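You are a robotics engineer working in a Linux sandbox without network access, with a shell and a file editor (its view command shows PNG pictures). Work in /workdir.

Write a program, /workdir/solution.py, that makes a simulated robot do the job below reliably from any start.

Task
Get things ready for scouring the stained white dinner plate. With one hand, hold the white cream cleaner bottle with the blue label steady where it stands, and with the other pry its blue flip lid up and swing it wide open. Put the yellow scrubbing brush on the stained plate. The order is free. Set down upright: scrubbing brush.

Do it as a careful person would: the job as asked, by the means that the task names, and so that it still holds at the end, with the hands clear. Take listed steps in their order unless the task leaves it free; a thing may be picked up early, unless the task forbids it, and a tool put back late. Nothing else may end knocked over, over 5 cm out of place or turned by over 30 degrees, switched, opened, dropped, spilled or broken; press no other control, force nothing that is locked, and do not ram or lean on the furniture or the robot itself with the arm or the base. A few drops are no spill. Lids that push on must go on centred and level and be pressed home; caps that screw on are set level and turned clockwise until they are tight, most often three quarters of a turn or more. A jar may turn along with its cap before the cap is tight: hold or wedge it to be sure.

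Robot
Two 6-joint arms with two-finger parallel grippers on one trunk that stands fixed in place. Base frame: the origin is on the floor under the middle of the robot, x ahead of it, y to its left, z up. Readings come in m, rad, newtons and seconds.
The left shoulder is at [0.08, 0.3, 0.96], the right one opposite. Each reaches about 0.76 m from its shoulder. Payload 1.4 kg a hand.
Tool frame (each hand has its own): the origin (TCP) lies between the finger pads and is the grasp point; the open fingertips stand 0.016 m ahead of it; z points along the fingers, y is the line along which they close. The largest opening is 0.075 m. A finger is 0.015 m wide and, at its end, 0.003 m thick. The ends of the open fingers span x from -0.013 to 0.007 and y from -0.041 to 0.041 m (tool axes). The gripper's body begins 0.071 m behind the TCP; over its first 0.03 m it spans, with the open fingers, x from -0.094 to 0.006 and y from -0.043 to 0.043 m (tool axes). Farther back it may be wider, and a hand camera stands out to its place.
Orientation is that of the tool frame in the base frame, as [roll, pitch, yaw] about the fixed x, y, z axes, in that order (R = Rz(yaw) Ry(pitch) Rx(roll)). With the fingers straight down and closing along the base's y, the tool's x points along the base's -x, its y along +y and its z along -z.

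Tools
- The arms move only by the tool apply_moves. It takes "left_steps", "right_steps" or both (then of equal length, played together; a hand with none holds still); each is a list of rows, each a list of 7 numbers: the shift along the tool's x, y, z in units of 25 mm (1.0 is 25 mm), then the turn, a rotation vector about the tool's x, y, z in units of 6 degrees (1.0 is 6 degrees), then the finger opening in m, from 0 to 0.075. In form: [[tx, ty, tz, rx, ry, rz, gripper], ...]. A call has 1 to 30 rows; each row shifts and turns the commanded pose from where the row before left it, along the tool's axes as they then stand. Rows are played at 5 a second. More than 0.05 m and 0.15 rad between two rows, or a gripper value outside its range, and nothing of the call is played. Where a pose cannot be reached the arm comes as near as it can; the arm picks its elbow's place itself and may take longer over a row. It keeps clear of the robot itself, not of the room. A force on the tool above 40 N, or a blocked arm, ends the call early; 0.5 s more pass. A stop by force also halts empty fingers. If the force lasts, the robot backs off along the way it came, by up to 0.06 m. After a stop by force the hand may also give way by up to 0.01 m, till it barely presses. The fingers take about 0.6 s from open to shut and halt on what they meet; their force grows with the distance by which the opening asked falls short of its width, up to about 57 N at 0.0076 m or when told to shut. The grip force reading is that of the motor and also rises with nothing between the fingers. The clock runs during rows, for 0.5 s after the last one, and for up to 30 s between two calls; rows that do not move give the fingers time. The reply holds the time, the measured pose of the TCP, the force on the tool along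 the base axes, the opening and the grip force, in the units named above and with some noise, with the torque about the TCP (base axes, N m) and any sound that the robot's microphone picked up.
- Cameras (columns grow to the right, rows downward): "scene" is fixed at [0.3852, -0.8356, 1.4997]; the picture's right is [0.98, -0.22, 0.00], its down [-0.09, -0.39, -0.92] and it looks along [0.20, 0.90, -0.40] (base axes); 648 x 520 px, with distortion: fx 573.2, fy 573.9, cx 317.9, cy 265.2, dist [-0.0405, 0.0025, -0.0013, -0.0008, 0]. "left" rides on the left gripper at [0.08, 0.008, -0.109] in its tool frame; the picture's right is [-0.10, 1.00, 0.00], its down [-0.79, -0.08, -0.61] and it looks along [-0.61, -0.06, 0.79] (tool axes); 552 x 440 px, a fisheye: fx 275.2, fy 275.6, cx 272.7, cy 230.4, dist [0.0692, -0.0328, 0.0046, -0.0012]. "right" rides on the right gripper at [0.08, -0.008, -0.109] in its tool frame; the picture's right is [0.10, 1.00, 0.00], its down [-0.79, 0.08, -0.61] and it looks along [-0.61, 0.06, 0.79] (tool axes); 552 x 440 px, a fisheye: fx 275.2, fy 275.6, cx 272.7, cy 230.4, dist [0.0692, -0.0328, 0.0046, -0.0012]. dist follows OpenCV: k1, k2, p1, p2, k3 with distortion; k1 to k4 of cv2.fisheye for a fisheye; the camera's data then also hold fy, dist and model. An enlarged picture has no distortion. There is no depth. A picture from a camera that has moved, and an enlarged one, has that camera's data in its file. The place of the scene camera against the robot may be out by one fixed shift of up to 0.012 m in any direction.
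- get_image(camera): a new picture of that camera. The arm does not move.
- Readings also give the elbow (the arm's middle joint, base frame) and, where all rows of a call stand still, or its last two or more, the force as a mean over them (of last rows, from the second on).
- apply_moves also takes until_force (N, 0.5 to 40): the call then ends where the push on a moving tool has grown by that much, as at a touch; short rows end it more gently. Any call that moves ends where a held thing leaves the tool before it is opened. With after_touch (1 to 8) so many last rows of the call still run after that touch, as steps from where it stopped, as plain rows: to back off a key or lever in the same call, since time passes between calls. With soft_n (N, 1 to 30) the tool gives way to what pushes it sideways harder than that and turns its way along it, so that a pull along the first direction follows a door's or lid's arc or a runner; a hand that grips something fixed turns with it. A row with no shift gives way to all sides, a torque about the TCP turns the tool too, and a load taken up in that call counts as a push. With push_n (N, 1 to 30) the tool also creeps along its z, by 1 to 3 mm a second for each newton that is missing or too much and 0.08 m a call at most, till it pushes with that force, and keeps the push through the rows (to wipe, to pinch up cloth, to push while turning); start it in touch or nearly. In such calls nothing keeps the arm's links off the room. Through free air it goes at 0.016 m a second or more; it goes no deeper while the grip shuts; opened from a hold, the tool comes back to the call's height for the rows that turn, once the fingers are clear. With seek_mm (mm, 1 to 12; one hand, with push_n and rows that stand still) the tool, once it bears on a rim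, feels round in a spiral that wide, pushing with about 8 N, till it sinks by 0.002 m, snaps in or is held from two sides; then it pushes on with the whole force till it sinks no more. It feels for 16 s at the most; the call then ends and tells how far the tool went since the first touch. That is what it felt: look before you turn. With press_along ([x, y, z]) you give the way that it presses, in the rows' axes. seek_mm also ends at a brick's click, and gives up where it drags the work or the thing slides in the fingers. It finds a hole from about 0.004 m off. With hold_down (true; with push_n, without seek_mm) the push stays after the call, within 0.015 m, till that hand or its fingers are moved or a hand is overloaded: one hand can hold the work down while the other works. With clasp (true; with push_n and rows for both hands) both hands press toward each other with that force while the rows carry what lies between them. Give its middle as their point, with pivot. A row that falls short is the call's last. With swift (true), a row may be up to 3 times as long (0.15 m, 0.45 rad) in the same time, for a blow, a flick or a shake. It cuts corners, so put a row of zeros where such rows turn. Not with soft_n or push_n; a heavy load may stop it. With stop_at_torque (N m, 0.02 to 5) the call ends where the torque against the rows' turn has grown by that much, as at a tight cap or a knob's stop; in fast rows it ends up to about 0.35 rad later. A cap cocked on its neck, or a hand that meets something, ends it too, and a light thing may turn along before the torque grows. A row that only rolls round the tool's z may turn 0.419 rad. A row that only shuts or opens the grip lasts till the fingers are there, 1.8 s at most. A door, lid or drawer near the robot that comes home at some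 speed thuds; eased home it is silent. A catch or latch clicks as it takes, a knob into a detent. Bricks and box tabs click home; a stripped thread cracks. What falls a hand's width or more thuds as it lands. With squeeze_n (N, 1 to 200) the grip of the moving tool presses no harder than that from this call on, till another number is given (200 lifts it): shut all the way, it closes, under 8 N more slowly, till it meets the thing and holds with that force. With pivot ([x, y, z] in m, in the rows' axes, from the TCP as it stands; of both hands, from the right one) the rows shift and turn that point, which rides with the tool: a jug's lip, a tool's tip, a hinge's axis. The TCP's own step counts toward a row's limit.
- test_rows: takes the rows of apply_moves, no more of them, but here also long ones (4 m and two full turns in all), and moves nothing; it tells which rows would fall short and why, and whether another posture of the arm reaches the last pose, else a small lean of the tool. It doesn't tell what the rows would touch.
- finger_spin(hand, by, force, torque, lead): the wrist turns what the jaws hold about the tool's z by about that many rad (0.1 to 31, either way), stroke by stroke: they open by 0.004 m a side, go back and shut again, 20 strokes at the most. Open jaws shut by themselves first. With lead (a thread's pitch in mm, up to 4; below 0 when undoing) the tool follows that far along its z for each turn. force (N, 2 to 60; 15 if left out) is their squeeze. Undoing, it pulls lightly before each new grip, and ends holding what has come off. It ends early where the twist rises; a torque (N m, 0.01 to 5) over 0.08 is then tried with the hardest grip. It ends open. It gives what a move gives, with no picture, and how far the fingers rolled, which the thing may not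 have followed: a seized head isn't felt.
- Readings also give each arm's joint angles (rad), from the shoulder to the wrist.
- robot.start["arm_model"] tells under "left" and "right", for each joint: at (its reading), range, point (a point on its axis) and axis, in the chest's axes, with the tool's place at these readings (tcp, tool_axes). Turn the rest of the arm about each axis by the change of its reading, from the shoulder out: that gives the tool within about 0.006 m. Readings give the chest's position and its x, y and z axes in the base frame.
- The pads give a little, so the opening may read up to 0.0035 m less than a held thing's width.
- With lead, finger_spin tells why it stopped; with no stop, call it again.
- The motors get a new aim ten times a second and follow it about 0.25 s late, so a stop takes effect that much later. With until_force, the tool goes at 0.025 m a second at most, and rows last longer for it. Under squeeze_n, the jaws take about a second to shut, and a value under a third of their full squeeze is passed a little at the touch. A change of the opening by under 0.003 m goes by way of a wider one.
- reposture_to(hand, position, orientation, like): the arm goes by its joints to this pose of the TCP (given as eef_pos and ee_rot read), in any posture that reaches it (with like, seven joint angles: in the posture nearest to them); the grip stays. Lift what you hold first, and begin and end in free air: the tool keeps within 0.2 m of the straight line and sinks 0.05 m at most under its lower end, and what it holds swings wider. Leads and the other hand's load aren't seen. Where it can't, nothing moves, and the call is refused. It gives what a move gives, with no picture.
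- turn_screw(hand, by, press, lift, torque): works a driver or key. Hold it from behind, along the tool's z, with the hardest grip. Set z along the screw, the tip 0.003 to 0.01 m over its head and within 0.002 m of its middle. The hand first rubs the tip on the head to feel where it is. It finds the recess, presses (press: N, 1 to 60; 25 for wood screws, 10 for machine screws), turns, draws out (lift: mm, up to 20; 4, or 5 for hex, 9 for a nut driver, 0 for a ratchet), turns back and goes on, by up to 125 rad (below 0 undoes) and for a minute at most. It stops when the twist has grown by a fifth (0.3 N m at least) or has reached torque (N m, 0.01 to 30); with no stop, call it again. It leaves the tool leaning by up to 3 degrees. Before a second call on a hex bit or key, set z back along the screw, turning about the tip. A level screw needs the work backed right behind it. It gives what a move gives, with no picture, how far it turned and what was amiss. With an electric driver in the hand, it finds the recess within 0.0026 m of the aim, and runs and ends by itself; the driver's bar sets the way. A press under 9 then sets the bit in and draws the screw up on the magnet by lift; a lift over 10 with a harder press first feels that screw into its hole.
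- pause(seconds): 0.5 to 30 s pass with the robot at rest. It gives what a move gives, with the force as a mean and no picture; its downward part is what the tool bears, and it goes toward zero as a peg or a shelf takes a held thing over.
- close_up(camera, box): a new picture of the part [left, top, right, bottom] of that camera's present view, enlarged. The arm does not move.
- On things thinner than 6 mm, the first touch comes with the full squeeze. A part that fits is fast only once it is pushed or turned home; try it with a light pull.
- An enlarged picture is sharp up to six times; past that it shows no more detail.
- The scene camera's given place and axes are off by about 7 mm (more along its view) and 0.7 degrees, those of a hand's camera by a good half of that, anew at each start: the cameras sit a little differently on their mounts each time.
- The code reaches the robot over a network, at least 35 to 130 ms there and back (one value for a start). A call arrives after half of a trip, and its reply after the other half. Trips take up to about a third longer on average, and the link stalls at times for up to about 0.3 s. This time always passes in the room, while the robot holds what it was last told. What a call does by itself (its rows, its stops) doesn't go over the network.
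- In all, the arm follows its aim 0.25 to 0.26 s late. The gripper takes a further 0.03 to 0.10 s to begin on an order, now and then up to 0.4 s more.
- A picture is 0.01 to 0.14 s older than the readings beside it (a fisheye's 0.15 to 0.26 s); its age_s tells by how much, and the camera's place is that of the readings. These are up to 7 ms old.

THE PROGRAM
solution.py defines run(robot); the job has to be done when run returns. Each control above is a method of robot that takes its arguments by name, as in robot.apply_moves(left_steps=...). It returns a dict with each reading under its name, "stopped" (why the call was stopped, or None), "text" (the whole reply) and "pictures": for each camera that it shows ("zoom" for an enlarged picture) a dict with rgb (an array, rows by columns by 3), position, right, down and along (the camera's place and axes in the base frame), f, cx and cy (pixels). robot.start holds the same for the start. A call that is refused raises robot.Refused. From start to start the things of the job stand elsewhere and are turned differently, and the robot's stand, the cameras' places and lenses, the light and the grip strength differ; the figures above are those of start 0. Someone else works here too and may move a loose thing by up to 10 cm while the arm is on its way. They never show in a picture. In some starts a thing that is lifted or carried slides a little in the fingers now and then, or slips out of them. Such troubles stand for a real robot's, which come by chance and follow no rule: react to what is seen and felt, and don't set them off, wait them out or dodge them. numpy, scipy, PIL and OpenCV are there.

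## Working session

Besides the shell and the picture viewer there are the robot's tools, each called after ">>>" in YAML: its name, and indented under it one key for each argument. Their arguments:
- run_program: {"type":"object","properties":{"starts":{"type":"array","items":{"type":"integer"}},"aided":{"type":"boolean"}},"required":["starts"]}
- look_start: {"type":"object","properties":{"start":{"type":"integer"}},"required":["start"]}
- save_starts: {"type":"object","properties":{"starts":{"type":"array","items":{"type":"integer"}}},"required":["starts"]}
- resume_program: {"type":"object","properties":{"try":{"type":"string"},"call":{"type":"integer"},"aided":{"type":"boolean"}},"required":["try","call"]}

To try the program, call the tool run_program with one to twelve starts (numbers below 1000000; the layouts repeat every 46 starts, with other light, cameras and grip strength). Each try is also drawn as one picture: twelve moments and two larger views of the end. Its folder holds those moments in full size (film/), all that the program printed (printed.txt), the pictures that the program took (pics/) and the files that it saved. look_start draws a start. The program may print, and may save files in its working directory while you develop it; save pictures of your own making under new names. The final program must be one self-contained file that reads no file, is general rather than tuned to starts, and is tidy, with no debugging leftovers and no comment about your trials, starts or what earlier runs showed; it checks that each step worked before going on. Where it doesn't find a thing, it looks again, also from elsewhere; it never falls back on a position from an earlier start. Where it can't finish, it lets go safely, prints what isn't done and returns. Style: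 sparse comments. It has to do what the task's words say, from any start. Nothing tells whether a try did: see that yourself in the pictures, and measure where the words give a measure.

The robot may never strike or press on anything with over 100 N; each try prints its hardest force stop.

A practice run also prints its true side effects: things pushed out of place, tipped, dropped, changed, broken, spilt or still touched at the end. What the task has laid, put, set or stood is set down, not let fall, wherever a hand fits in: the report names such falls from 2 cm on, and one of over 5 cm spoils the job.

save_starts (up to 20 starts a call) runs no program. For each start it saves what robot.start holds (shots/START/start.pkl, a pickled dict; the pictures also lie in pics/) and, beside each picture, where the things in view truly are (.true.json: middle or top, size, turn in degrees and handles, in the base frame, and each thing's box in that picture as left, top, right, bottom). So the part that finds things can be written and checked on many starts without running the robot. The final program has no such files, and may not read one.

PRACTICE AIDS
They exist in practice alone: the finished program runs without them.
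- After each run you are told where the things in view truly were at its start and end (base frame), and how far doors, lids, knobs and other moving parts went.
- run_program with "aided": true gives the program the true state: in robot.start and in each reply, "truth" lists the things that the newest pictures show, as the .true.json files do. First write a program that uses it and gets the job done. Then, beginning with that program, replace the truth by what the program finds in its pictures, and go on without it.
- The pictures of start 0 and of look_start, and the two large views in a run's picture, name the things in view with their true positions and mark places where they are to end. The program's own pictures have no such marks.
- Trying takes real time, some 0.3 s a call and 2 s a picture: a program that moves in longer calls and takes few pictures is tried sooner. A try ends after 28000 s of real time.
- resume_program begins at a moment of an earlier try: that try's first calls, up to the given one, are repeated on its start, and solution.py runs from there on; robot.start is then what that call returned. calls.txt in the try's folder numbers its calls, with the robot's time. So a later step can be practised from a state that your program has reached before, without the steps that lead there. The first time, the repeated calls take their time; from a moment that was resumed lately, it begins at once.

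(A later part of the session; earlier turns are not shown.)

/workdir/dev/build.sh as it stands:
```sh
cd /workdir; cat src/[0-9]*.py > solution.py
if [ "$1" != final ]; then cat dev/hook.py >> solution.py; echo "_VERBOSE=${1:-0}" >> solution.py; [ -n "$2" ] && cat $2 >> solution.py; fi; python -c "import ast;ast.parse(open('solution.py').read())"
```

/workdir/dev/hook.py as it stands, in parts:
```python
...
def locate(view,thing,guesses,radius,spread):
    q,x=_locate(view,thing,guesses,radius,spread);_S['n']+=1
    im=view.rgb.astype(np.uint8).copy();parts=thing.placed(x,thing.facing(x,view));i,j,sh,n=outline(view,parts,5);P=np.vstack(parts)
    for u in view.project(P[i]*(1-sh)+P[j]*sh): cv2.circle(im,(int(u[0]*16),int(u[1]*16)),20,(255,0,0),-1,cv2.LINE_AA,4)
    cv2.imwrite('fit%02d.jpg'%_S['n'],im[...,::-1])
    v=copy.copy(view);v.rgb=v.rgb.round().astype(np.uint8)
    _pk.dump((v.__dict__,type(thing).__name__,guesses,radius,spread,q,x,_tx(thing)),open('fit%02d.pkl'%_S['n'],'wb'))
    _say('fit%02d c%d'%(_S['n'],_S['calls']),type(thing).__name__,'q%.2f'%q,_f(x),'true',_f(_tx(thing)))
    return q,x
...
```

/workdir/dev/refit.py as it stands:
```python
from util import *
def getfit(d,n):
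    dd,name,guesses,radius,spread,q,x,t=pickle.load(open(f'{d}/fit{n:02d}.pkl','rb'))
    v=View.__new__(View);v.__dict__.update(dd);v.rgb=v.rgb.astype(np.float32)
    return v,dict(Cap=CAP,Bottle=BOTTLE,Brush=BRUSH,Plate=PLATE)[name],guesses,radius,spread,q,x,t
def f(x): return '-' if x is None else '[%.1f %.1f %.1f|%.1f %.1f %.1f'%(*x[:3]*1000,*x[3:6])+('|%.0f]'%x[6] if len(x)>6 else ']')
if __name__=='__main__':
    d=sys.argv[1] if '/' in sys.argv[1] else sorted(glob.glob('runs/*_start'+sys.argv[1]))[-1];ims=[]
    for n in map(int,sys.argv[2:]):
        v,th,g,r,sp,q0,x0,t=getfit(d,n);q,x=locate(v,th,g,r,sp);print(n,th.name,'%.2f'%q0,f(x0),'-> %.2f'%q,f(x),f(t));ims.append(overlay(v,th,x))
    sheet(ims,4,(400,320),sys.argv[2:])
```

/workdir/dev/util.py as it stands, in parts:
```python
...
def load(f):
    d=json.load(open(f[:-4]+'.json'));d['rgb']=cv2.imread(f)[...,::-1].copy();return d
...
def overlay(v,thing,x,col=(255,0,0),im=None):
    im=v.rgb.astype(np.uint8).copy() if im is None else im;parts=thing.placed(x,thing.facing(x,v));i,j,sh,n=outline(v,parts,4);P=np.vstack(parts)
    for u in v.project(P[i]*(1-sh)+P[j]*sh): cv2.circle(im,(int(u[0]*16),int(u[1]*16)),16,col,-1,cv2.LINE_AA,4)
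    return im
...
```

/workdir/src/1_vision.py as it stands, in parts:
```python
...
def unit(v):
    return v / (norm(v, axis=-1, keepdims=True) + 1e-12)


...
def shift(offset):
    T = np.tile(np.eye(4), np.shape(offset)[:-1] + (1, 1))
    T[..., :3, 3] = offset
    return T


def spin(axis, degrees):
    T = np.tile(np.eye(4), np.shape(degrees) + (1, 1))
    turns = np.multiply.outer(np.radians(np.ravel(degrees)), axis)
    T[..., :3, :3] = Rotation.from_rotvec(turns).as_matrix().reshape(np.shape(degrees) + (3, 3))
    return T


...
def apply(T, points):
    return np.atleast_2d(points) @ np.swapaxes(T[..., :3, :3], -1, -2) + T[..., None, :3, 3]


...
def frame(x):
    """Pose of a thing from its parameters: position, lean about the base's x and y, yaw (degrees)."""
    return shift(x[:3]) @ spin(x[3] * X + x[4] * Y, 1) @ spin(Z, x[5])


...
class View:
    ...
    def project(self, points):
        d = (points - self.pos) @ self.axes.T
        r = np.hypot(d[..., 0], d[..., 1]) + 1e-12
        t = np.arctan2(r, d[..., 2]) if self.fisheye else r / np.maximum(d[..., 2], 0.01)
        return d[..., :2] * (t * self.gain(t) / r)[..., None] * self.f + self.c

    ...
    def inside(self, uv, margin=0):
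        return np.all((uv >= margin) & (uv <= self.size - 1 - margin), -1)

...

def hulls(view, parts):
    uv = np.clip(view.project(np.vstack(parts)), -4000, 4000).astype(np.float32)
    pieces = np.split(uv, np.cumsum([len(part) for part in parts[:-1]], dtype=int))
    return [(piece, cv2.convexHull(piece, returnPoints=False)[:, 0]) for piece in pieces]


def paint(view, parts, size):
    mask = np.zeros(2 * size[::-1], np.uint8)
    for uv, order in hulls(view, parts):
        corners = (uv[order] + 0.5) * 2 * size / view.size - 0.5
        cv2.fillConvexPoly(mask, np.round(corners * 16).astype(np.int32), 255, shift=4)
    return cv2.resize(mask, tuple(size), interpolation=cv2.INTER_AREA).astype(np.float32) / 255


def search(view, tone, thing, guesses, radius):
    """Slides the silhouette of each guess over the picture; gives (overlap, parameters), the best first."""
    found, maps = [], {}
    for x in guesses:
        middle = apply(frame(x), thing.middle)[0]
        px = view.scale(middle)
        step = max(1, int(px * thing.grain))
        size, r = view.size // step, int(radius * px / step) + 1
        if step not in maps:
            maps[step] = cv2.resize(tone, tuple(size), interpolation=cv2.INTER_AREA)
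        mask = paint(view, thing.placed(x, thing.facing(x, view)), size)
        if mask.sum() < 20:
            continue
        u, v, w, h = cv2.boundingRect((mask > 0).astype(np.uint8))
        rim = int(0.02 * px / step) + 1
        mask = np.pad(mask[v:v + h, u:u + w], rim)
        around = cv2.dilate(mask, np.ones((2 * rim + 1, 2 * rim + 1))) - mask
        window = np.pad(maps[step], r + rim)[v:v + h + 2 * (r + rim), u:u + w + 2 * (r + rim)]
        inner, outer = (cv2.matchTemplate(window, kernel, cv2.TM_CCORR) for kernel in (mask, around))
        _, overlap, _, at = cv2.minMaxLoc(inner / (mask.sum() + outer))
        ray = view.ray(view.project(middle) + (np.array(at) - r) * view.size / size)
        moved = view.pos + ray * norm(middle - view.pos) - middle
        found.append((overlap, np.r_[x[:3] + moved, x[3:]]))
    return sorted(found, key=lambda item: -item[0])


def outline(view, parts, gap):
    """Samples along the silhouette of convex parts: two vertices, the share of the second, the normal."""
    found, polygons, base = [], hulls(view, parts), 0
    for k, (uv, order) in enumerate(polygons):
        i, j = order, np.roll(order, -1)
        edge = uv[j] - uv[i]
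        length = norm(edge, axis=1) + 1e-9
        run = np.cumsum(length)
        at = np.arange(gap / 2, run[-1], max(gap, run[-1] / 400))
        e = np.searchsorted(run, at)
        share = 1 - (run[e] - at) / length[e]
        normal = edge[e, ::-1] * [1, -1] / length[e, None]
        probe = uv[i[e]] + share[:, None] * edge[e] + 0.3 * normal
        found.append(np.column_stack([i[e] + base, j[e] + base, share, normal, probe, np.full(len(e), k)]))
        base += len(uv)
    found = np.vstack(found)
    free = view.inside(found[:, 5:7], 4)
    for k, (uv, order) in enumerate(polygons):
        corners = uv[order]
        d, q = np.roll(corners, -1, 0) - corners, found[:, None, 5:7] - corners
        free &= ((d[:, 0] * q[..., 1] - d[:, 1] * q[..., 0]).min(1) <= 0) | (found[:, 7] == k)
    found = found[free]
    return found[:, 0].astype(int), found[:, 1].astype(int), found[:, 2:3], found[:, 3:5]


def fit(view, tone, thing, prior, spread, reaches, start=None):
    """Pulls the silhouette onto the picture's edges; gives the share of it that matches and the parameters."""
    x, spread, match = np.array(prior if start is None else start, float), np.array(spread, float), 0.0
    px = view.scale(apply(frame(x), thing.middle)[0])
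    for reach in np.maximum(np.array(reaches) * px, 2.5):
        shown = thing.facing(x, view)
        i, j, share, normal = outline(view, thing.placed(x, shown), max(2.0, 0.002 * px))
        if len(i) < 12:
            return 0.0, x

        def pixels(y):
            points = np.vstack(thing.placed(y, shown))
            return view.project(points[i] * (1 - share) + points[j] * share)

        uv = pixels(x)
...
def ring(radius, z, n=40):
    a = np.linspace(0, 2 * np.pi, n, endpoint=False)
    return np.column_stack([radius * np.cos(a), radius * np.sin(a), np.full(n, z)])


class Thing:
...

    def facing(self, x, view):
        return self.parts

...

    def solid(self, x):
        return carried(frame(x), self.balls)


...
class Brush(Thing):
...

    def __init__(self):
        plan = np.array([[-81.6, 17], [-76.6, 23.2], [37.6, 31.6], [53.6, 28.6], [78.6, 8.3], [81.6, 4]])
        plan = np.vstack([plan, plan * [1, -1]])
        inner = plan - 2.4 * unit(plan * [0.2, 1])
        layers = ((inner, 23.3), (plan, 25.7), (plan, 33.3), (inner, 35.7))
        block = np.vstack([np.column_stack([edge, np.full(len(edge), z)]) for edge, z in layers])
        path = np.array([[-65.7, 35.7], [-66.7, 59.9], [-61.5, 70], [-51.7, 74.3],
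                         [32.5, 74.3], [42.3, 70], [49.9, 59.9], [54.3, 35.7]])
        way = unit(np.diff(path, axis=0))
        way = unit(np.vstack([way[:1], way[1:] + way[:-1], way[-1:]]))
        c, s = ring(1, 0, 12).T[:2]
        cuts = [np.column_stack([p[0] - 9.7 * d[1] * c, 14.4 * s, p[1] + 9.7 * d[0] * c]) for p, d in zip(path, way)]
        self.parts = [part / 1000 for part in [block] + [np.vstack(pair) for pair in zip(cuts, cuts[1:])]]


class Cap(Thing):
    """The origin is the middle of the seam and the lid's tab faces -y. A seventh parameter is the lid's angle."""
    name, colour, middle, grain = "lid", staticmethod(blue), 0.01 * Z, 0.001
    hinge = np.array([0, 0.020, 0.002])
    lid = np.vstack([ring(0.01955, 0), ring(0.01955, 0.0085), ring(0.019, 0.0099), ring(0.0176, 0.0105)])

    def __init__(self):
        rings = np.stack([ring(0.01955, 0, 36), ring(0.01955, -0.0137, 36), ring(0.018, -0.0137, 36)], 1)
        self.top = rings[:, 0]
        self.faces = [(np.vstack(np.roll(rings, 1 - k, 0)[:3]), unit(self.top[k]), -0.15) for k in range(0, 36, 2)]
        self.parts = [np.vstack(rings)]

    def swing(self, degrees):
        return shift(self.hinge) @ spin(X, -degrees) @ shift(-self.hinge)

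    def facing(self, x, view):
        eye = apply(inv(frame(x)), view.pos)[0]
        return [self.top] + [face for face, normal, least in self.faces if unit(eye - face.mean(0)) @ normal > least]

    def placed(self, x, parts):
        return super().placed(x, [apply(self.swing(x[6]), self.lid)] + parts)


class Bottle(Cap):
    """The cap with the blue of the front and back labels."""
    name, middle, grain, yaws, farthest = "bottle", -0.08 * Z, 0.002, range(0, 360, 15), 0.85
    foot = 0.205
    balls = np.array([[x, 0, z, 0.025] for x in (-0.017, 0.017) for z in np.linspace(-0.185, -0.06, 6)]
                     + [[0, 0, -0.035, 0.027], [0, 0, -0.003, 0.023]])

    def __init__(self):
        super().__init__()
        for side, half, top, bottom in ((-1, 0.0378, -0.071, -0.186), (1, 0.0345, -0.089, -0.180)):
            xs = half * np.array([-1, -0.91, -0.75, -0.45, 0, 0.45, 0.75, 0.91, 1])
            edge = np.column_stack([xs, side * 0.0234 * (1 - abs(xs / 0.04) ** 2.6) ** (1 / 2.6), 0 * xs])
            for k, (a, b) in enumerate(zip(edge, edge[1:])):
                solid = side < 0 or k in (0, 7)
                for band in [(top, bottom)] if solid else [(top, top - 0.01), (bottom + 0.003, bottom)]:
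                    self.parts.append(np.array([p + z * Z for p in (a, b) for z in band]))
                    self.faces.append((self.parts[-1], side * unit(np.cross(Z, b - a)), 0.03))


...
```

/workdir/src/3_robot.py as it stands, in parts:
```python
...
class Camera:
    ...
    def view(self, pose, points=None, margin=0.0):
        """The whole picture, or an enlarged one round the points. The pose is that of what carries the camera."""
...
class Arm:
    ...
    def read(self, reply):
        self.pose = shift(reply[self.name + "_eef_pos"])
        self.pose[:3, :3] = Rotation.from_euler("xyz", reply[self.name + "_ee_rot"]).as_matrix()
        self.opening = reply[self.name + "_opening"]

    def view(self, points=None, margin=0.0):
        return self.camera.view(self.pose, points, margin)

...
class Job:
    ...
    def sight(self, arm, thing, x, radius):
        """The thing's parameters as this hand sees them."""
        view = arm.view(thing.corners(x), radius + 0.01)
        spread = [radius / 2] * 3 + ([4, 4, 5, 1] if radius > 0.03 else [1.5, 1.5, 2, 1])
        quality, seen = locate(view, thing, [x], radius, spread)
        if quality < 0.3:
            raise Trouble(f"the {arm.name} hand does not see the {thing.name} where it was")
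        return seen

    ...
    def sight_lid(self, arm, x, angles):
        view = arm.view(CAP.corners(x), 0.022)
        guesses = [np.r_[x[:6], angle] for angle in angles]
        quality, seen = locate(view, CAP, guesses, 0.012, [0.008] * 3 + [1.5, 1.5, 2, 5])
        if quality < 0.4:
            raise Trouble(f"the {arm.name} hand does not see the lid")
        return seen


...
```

View /workdir/dev/m.png

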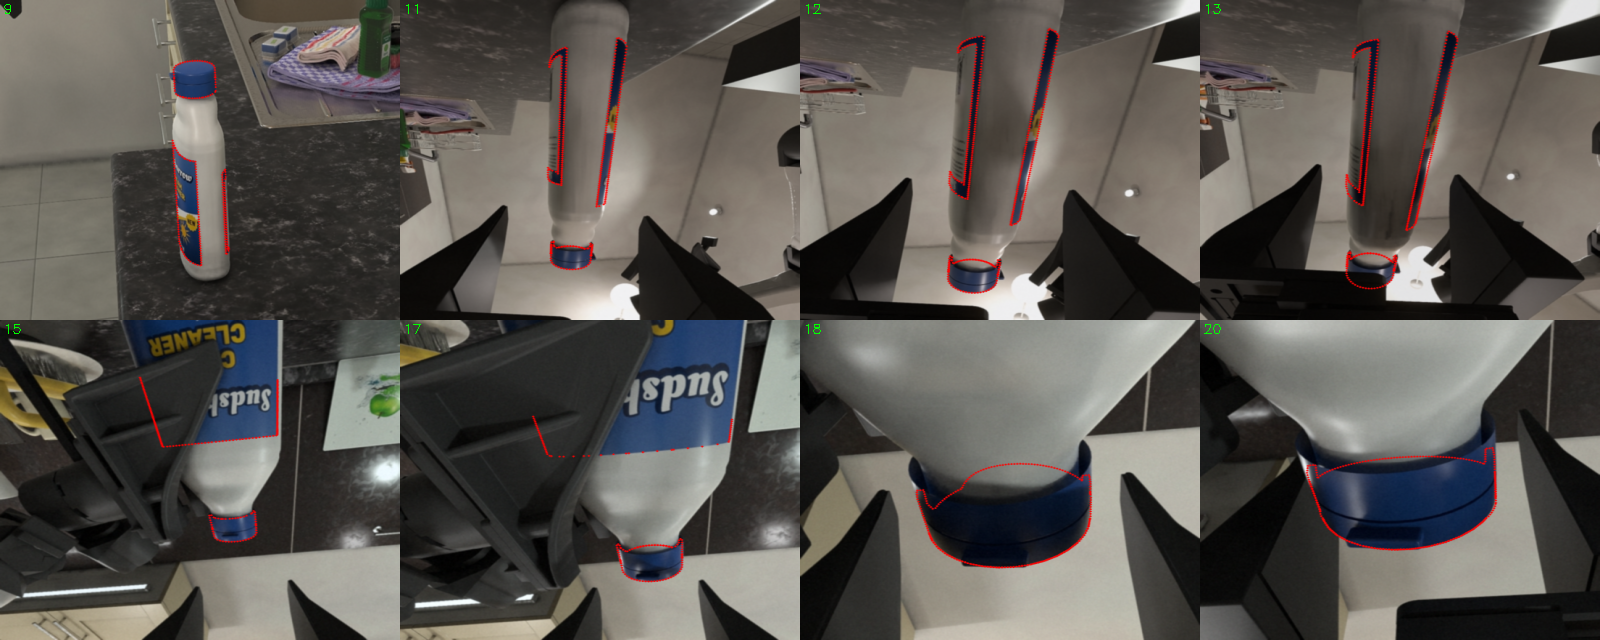

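```bash
cd /workdir; python - <<'EOF'
s=open('src/1_vision.py').read()
a=s.index("def hulls(");b=s.index("def search(")
s=s[:a]+'''class Silhouette:
    """A thing's coloured convex parts in a picture, less the blinds that hide them."""

    def __init__(self, view, thing, x):
        parts, blinds = thing.visible(apply(inv(frame(x)), view.pos)[0])
        self.view, self.vertices = view, np.vstack(parts + blinds)
        self.blind = np.arange(len(parts + blinds)) >= len(parts)
        self.uv = np.clip(view.project(thing.placed(x, self.vertices)), -4000, 4000).astype(np.float32)
        ends = np.cumsum([0] + [len(part) for part in parts + blinds])
        self.hulls = [a + cv2.convexHull(self.uv[a:b], returnPoints=False)[:, 0] for a, b in zip(ends, ends[1:])]

    def mask(self, size):
        mask = np.zeros(2 * size[::-1], np.uint8)
        for hull, blind in zip(self.hulls, self.blind):
            corners = (self.uv[hull] + 0.5) * 2 * size / self.view.size - 0.5
            cv2.fillConvexPoly(mask, np.round(corners * 16).astype(np.int32), 0 if blind else 255, shift=4)
        return cv2.resize(mask, tuple(size), interpolation=cv2.INTER_AREA).astype(np.float32) / 255

    def outline(self, gap):
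        """Samples along the edge, each as two vertices, the share of the second and the outward normal."""
        i, j = np.hstack(self.hulls), np.hstack([np.roll(hull, -1) for hull in self.hulls])
        owner = np.repeat(np.arange(len(self.hulls)), [len(hull) for hull in self.hulls])
        edge = self.uv[j] - self.uv[i]
        length = norm(edge, axis=1) + 1e-9
        run = np.cumsum(length)
        at = np.arange(gap / 2, run[-1], max(gap, run[-1] / 2000))
        e = np.searchsorted(run, at)
        share, normal = np.c_[1 - (run[e] - at) / length[e]], unit(edge[e, ::-1] * [1, -1])
        probe = self.uv[i[e]] + share * edge[e] + 0.3 * normal
        q = probe[:, None] - self.uv[i]
        firsts = np.searchsorted(owner, np.arange(len(self.hulls)))
        within = np.minimum.reduceat(edge[:, 0] * q[..., 1] - edge[:, 1] * q[..., 0], firsts, 1) > 0
        blind = self.blind[owner[e]]
        keep = (within.any(1) == blind) & self.view.inside(probe, 4)
        return i[e][keep], j[e][keep], share[keep], np.where(blind[:, None], -normal, normal)[keep]


'''+s[b:]
s=s.replace("mask = paint(view, thing.placed(x, thing.facing(x, view)), size)","mask = Silhouette(view, thing, x).mask(size)")
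a=s.index("def outline(view");b=s.index("def fit(")
s=s[:a]+s[b:]
s=s.replace('''        shown = thing.facing(x, view)
        i, j, share, normal = outline(view, thing.placed(x, shown), max(2.0, 0.002 * px))''','''        shape = Silhouette(view, thing, x)
        i, j, share, normal = shape.outline(max(2.0, thing.grain * px))''').replace("points = np.vstack(thing.placed(y, shown))","points = thing.placed(y, shape.vertices)")
a=s.index("    def facing(self, x, view):\n        return self.parts");b=s.index("    def solid(")
s=s[:a]+'''    def visible(self, eye):
        return self.parts, []

    def placed(self, x, vertices):
        return apply(frame(x), vertices)

    def corners(self, x):
        return self.placed(x, np.vstack(self.parts))

'''+s[b:]
a=s.index("    def __init__(self):\n        rings");b=s.index("class Bottle(")
s=s[:a]+'''    parts = [lid, np.vstack([ring(0.01955, 0), ring(0.01955, -0.0137)])]
    neck = np.vstack([ring(0.018, -0.0137), ring(0.019, -0.03)])

    def swing(self, degrees):
        return shift(self.hinge) @ spin(X, -degrees) @ shift(-self.hinge)

    def visible(self, eye):
        return self.parts[:2], [self.neck] if eye[2] < -0.0137 else []

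    def placed(self, x, vertices):
        return super().placed(x, np.vstack([apply(self.swing(x[6]), self.lid), vertices[len(self.lid):]]))


'''+s[b:]
s=s.replace("ring(0.0176, 0.0105)])\n\n    parts","ring(0.0176, 0.0105)])\n    parts")
s=s.replace("        super().__init__()\n","        self.parts, self.normals = list(Cap.parts), []\n")
s=s.replace('''                    self.faces.append((self.parts[-1], side * unit(np.cross(Z, b - a)), 0.03))
''','''                    self.normals.append(side * unit(np.cross(Z, b - a)))

    def visible(self, eye):
        cap, blinds = super().visible(eye)
        return cap + [part for part, normal in zip(self.parts[2:], self.normals) if unit(eye - part[0]) @ normal > 0.03], blinds
''')
open('src/1_vision.py','w').write(s)
s=open('dev/util.py').read()
s=s.replace("parts=thing.placed(x,thing.facing(x,v));i,j,sh,n=outline(v,parts,4);P=np.vstack(parts)","S=Silhouette(v,thing,x);i,j,sh,n=S.outline(4);P=thing.placed(x,S.vertices)")
open('dev/util.py','w').write(s)
s=open('dev/hook.py').read()
s=s.replace("parts=thing.placed(x,thing.facing(x,view));i,j,sh,n=outline(view,parts,5);P=np.vstack(parts)","S=Silhouette(view,thing,x);i,j,sh,n=S.outline(5);P=thing.placed(x,S.vertices)")
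open('dev/hook.py','w').write(s)
EOF
time python dev/refit.py 0 9 11 12 13 15 17 18 20; bash dev/build.sh
```

```text
9 bottle 0.71 [452.5 200.0 1115.0|0.9 0.3 276.7|-0] -> 0.72 [452.5 200.1 1114.9|0.9 0.3 276.7|-0] [458.0 198.0 1105.5|0.0 0.0 -83.0|-0]
11 bottle 0.61 [443.6 201.3 1122.3|1.6 -5.4 278.4|-0] -> 0.66 [443.7 201.1 1122.5|1.6 -5.4 278.3|-0] [458.0 198.0 1105.5|0.0 0.0 -83.0|-0]
12 bottle 0.57 [445.1 196.8 1121.8|2.3 -4.8 277.6|-0] -> 0.63 [445.2 196.5 1121.9|2.5 -4.8 277.7|-1] [458.0 198.0 1105.5|0.0 0.0 -83.0|-0]
13 bottle 0.42 [446.0 195.0 1122.0|3.0 -4.5 277.0|-0] -> 0.47 [445.9 195.2 1121.9|3.0 -4.5 277.1|-0] [458.0 198.0 1105.5|0.0 0.0 -83.0|-0]
15 bottle 0.51 [457.7 193.3 1112.1|0.8 -0.2 277.4|-1] -> 0.54 [458.4 192.9 1112.4|0.9 -0.7 275.6|-0] [456.0 198.0 1105.5|1.0 0.0 -82.0|-0]
17 bottle 0.43 [457.9 196.8 1111.0|1.3 -0.2 277.0|-2] -> 0.52 [457.5 197.3 1111.3|1.2 -0.8 278.0|-2] [456.0 198.0 1105.5|1.0 0.0 -82.0|-0]
18 lid 0.51 [455.9 198.1 1117.1|1.6 0.6 276.1|139] -> 0.71 [455.7 198.4 1107.2|0.9 -0.7 277.0|1] [725.0 -100.0 900.0|0.0 0.0 107.0]
20 lid 0.64 [456.4 200.2 1116.1|1.4 1.9 274.8|145] -> 0.81 [455.9 200.4 1105.6|1.7 0.3 274.1|3] [725.0 -100.0 900.0|0.0 0.0 107.0]
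real	0m1.072s
user	0m1.194s
sys	0m0.064s
```

View /workdir/dev/m.png

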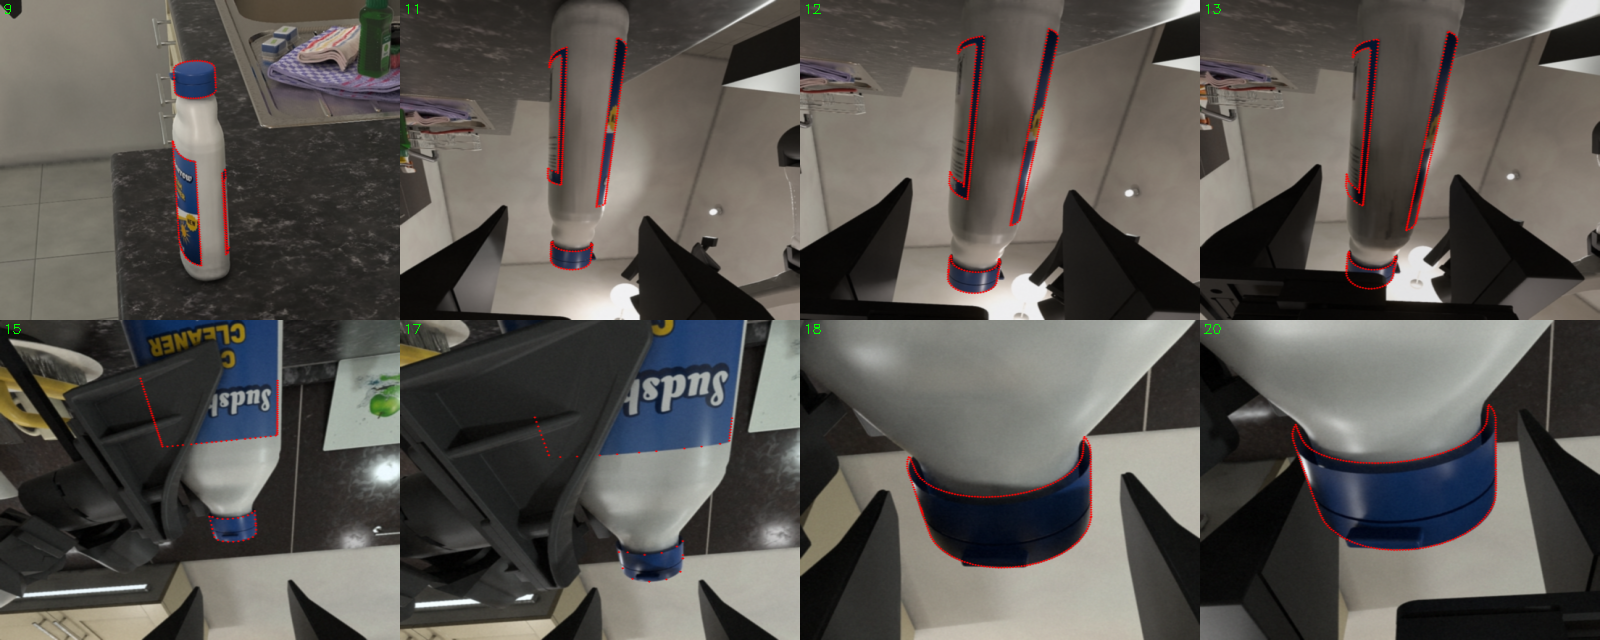

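```bash
cd /workdir; python - <<'EOF'
s=open('src/1_vision.py').read()
s=s.replace('''        self.uv = np.clip(view.project(thing.placed(x, self.vertices)), -4000, 4000).astype(np.float32)
''','''        self.points = thing.placed(x, self.vertices)
        self.uv = np.clip(view.project(self.points), -9000, 9000).astype(np.float32)
''')
s=s.replace('''        length = norm(edge, axis=1) + 1e-9
        run = np.cumsum(length)
        at = np.arange(gap / 2, run[-1], max(gap, run[-1] / 2000))''','''        length = norm(self.points[j] - self.points[i], axis=1) + 1e-9
        run = np.cumsum(length)
        at = np.arange(gap / 2, run[-1], gap)''')
s=s.replace("probe = self.uv[i[e]] + share * edge[e] + 0.3 * normal","probe = self.view.project(self.points[i[e]] * (1 - share) + self.points[j[e]] * share) + 0.3 * normal")
s=s.replace("shape.outline(max(2.0, thing.grain * px))","shape.outline(thing.grain)")
s=s.replace('"""Samples along the edge, each','"""Samples along the edge, a gap (m) apart, each')
open('src/1_vision.py','w').write(s)
s=open('src/3_robot.py').read()
s=s.replace("[1.5, 1.5, 2, 5])","[1.5, 1.5, 2, 5 if x[6] > 8 else 0.2])")
s=s.replace("[4, 4, 5, 1] if radius > 0.03 else [1.5, 1.5, 2, 1]","[4, 4, 5, 0.2] if radius > 0.03 else [1.5, 1.5, 2, 0.2]")
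open('src/3_robot.py','w').write(s)
EOF
sed -i 's/S.outline(4)/S.outline(thing.grain)/' dev/util.py; sed -i 's/S.outline(5)/S.outline(thing.grain)/' dev/hook.py; python dev/refit.py 0 9 10 11 13 15 17 18 20; bash dev/build.sh
```

```text
9 bottle 0.71 [452.5 200.0 1115.0|0.9 0.3 276.7|-0] -> 0.72 [452.6 200.7 1114.7|0.8 0.3 276.7|-0] [458.0 198.0 1105.5|0.0 0.0 -83.0|-0]
10 brush 0.96 [728.9 -50.3 923.2|2.8 -3.5 21.8] -> 0.95 [729.1 -50.1 923.0|2.7 -3.6 21.8] [732.0 -52.0 905.0|7.0 0.0 21.0]
11 bottle 0.61 [443.6 201.3 1122.3|1.6 -5.4 278.4|-0] -> 0.65 [443.8 200.8 1122.3|1.9 -5.2 278.5|-1] [458.0 198.0 1105.5|0.0 0.0 -83.0|-0]
13 bottle 0.42 [446.0 195.0 1122.0|3.0 -4.5 277.0|-0] -> 0.45 [445.7 195.0 1121.9|3.2 -4.5 277.6|-0] [458.0 198.0 1105.5|0.0 0.0 -83.0|-0]
15 bottle 0.51 [457.7 193.3 1112.1|0.8 -0.2 277.4|-1] -> 0.62 [458.7 192.9 1112.7|0.9 -1.7 275.1|-0] [456.0 198.0 1105.5|1.0 0.0 -82.0|-0]
17 bottle 0.43 [457.9 196.8 1111.0|1.3 -0.2 277.0|-2] -> 0.49 [457.7 196.8 1111.1|1.3 -0.4 277.1|-2] [456.0 198.0 1105.5|1.0 0.0 -82.0|-0]
18 lid 0.51 [455.9 198.1 1117.1|1.6 0.6 276.1|139] -> 0.70 [455.7 198.4 1107.1|1.0 -0.7 276.9|2] [725.0 -100.0 900.0|0.0 0.0 107.0]
20 lid 0.64 [456.4 200.2 1116.1|1.4 1.9 274.8|145] -> 0.80 [455.9 200.4 1105.7|1.5 0.2 274.2|2] [725.0 -100.0 900.0|0.0 0.0 107.0]
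```

>>> run_program:
  starts: [0]
  aided: true

```text
start 0: the program ran to its end; ended at 214 s after 138 calls; force stops 0; side effects: none; picture: runs/029_start0/film.png
truly, at the start (base frame, m): cream cleaner middle [0.458, 0.198, 1.003], turned -83.0 degrees; cream cleaner flip lid middle [0.458, 0.198, 1.11], turned to -0.0 degrees (shut 0.0, open 150.0); scrubbing brush middle [0.485, -0.124, 0.942], turned 72.0 degrees; dinner plate middle [0.725, -0.1, 0.912], turned 107.0 degrees; dishwasher power button middle [0.395, 0.28, 0.771], slid to -0.0 (shut 0.0, open 0.002); dishwasher program dial middle [0.386, 0.22, 0.777], turned to 0.0 degrees (shut 0.0, open 240.0); dishwasher start button middle [0.395, -0.06, 0.771], slid to -0.0 (shut 0.0, open 0.002); middle cupboard drawer middle [0.606, -0.386, 0.771], slid to 0.0 (shut 0.0, open 0.473); teaspoon middle [0.65, -0.55, 0.907], turned -90.0 degrees
truly, at the end (base frame, m): cream cleaner middle [0.457, 0.199, 1.003], turned -79.0 degrees; cream cleaner flip lid middle [0.494, 0.206, 1.117], turned to 138.2 degrees (shut 0.0, open 150.0); scrubbing brush middle [0.73, -0.097, 0.948], turned 15.0 degrees; dinner plate middle [0.727, -0.099, 0.912], turned 108.0 degrees; dishwasher program dial middle [0.386, 0.22, 0.777], turned to 0.0 degrees (shut 0.0, open 240.0)
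truly, parts that move: cream cleaner flip lid turns from 0 (shut) to 150 (open) degrees: -0 at the start, -0 to 138.2 on the way, 138.2 at the end; dishwasher power button slides from 0 (shut) to 2 (open) mm: -0 at the start, -0 to -0 on the way, -0 at the end; dishwasher program dial turns from 0 (shut) to 240 (open) degrees: 0 at the start, 0 to 0 on the way, 0 at the end; dishwasher start button slides from 0 (shut) to 2 (open) mm: -0 at the start, -0 to -0 on the way, -0 at the end; middle cupboard drawer slides from 0 (shut) to 473 (open) mm: 0 at the start, 0 to 0 on the way, 0 at the end
```

```bash
cd /workdir; cat $(ls -d runs/* | tail -1)/dbg.txt | grep -v settle
```

```text
  mount left [ 3.8  2.  -2.5]
  mount right [-6.9 -1.7  4.3]
fit01 c12 Plate q0.97 [720 -98 910|-0.1 0.4 0.9] true [725 -100 900|0.0 0.0 107.0]
fit02 c13 Bottle q0.72 [453 201 1115|0.8 0.3 276.7|-0] true [458 198 1106|0.0 0.0 -83.0|-0]
fit03 c14 Brush q0.97 [478 -124 910|-0.3 0.5 72.0] true [485 -124 900|0.0 0.0 72.0]
plan brush 0.7 -1 h0 t25 r0 [720 -98 911|0.0 0.0 17.0]
fit04 c17 Brush q0.88 [493 -120 909|-1.0 -5.3 73.8] true [485 -124 900|0.0 0.0 72.0]
fit05 c20 Brush q0.90 [491 -121 909|-0.7 -4.5 73.9] true [485 -124 900|0.0 0.0 72.0]
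fit06 c23 Brush q0.81 [490 -120 909|-0.1 -4.1 74.1] true [485 -124 900|0.0 0.0 72.0]
  c26 jaws right (0,) 0.0255 [-0.2 -0.2 -0.1] [ 0. -0.  0.]
fit07 c34 Brush q0.80 [714 -102 947|-3.9 1.0 15.4] true [718 -102 937|3.0 0.0 15.0]
  lower 6 [-6.  -0.4  3. ] [ 0.1 -1.5  0.1] 0.0255
fit08 c51 Plate q0.33 [370 578 909|0.1 -0.9 -1.6] true [727 -99 900|0.0 0.0 108.0]
fit09 c52 Plate q0.38 [237 -158 893|0.5 0.9 3.0] true [727 -99 900|0.0 0.0 108.0]
fit10 c53 Plate q0.79 [721 -98 910|-0.1 0.4 1.6] true [727 -99 900|0.0 0.0 108.0]
fit11 c54 Bottle q0.72 [453 201 1115|0.8 0.3 276.7|-0] true [458 198 1106|0.0 0.0 -83.0|-0]
fit12 c55 Brush q0.92 [724 -96 914|-0.8 0.9 15.9] true [730 -97 906|0.0 0.0 15.0]
plan hold 1.9 -1 h-173 t12 r0 [-0.  0. -0.]
fit13 c58 Bottle q0.64 [445 199 1121|1.8 -5.0 278.3|-0] true [458 198 1106|0.0 0.0 -83.0|-0]
fit14 c65 Bottle q0.62 [445 197 1122|2.5 -4.7 277.8|-0] true [458 198 1106|0.0 0.0 -83.0|-0]
fit15 c72 Bottle q0.41 [447 194 1122|3.3 -4.5 277.6|-0] true [458 198 1106|0.0 0.0 -83.0|-0]
fit16 c77 Bottle q0.43 [447 193 1122|3.8 -4.2 277.3|-0] true [458 198 1106|0.0 0.0 -83.0|-0]
  c80 jaws right (0, 40) 0.0462 [ 0.2 -0.3  0.3] [ 0.1  0.  -0. ]
fit17 c84 Bottle q0.60 [461 193 1109|0.6 -0.7 275.8|-0] true [456 198 1106|1.0 0.0 -81.0|-0]
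fit18 c89 Bottle q0.56 [461 197 1110|0.5 -0.7 276.1|-0] true [456 198 1106|1.0 0.0 -81.0|-0]
fit19 c92 Bottle q0.52 [461 197 1110|0.8 -0.4 275.6|-0] true [456 198 1106|1.0 0.0 -81.0|-0]
fit20 c97 Cap q0.79 [456 199 1107|0.6 -2.1 275.5|-0] true [456 198 1106|1.0 0.0 -81.0|-0]
fit21 c100 Cap q0.74 [456 198 1108|0.3 -2.4 275.2|-0] true [456 198 1106|1.0 0.0 -81.0|-0]
  c101 jaws left (0, 200) 0.0389 [0.  0.1 0.3] [ 0.2 -0.  -0. ]
fit22 c104 Cap q0.91 [457 197 1108|-0.1 -1.1 276.8|34] true [456 198 1106|1.0 0.0 -80.0|35]
fit23 c107 Cap q0.78 [456 197 1106|1.3 -0.5 276.0|34] true [456 198 1106|1.0 0.0 -80.0|35]
  c108 jaws left (0, 20) 0.0396 [-0.   0.3 -0.1] [-0.1 -0.   0. ]
fit24 c111 Cap q0.89 [458 195 1108|0.5 -0.7 278.1|64] true [456 196 1106|2.0 0.0 -80.0|70]
fit25 c118 Cap q0.75 [457 197 1108|1.3 -1.3 276.9|69] true [456 197 1106|1.0 0.0 -80.0|70]
  c119 jaws left (0, 20) 0.0396 [ 0.1 -0.3 -0.1] [0.1 0.  0. ]
fit26 c122 Cap q0.89 [457 195 1108|0.8 0.1 278.0|110] true [457 196 1106|2.0 0.0 -80.0|106]
fit27 c125 Cap q0.77 [458 196 1108|1.5 -2.8 277.5|110] true [457 196 1106|2.0 0.0 -80.0|106]
fit28 c128 Cap q0.77 [457 196 1108|2.2 -3.8 276.6|110] true [457 197 1106|1.0 0.0 -80.0|106]
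  c129 jaws left (0, 20) 0.0396 [-1.  -0.3  0. ] [-0.  -0.3 -0.2]
fit29 c132 Cap q0.88 [456 197 1108|0.8 -1.0 278.1|143] true [456 197 1106|1.0 0.0 -79.0|138]
```

```bash
cd /workdir; cat > dev/sum.py <<'EOF'
import sys,glob,re,os
runs=sorted(glob.glob('/workdir/runs/*'));k=sys.argv[1] if len(sys.argv)>1 else runs[-1].split('/')[-1][:3]
for d in sorted(glob.glob(f'/workdir/runs/{k}_*'),key=lambda d:int(d.split('start')[1])):
    s=int(d.split('start')[1]);o=[f'{s}({s%46})'];low=[]
    if len(sys.argv)>2 and str(s) not in sys.argv[2:]: continue
    for l in open(d+'/dbg.txt') if os.path.exists(d+'/dbg.txt') else []:
        l=l.strip()
        if l.startswith('plan'): o.append('|'+re.sub(r' \[.*','',l[5:]))
        elif l.startswith('fit'):
            q=float(re.search(r'q([\d.]+)',l)[1]);n=l.split()[2]
            if q<0.4 and n!='Plate': o.append(f'{l[3:5]}{n[:2]}q{q}')
            if n=='Cap':
                a=re.findall(r'\|(-?\d+)\]',l);t=re.search(r'true \[.*?\|([\d.]+)',l)
                e=f'{abs(int(a[0]))}'+(f'/{abs(int(a[1]))}' if len(a)>1 else '')+(f'^{t[1]}' if t and float(t[1])>2 else '')
                if o[-1]!=e: o.append(e)
        elif 'jaws' in l:
            w=float(re.search(r'\) ([\d.]+) ',l)[1]);o.append(f'J{w*1000:.0f}')
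        elif re.match(r'c\d+ ',l): o.append('!'+re.sub(r"apply_moves|None|hand out of reach, approached as far as the arm can|the commanded pose is now the measured one|\(1 is at the shoulder\)",'',l)[:110])
        elif l.startswith('*'): o.append(l)
    print(' '.join(o))
EOF
python - <<'EOF'
import pickle,numpy as np
np.set_printoptions(precision=2,suppress=True,linewidth=200)
Q=pickle.load(open('/workdir/runs/029_start0/q.pkl','rb'))
a=np.array([p-c for n,c,p,j in Q if n==1 and j>0.05]);b=np.array([p-c for n,c,p,j in Q if n==9 and j>0.05])
print(len(a),a.mean(0),a.std(0),abs(a).max(0));print(len(b),b.mean(0),b.std(0),abs(b).max(0))
EOF
```

```text
29 [-0.03 -0.09 -0.08  0.08 -0.   -0.15] [0.24 0.47 0.6  0.67 0.36 0.39] [0.59 1.29 2.19 2.21 0.74 1.45]
24 [-0.   -0.02 -0.07  0.07 -0.02 -0.06] [0.1  0.23 0.68 0.56 0.22 0.5 ] [0.3  0.67 2.96 1.8  0.48 2.09]
```

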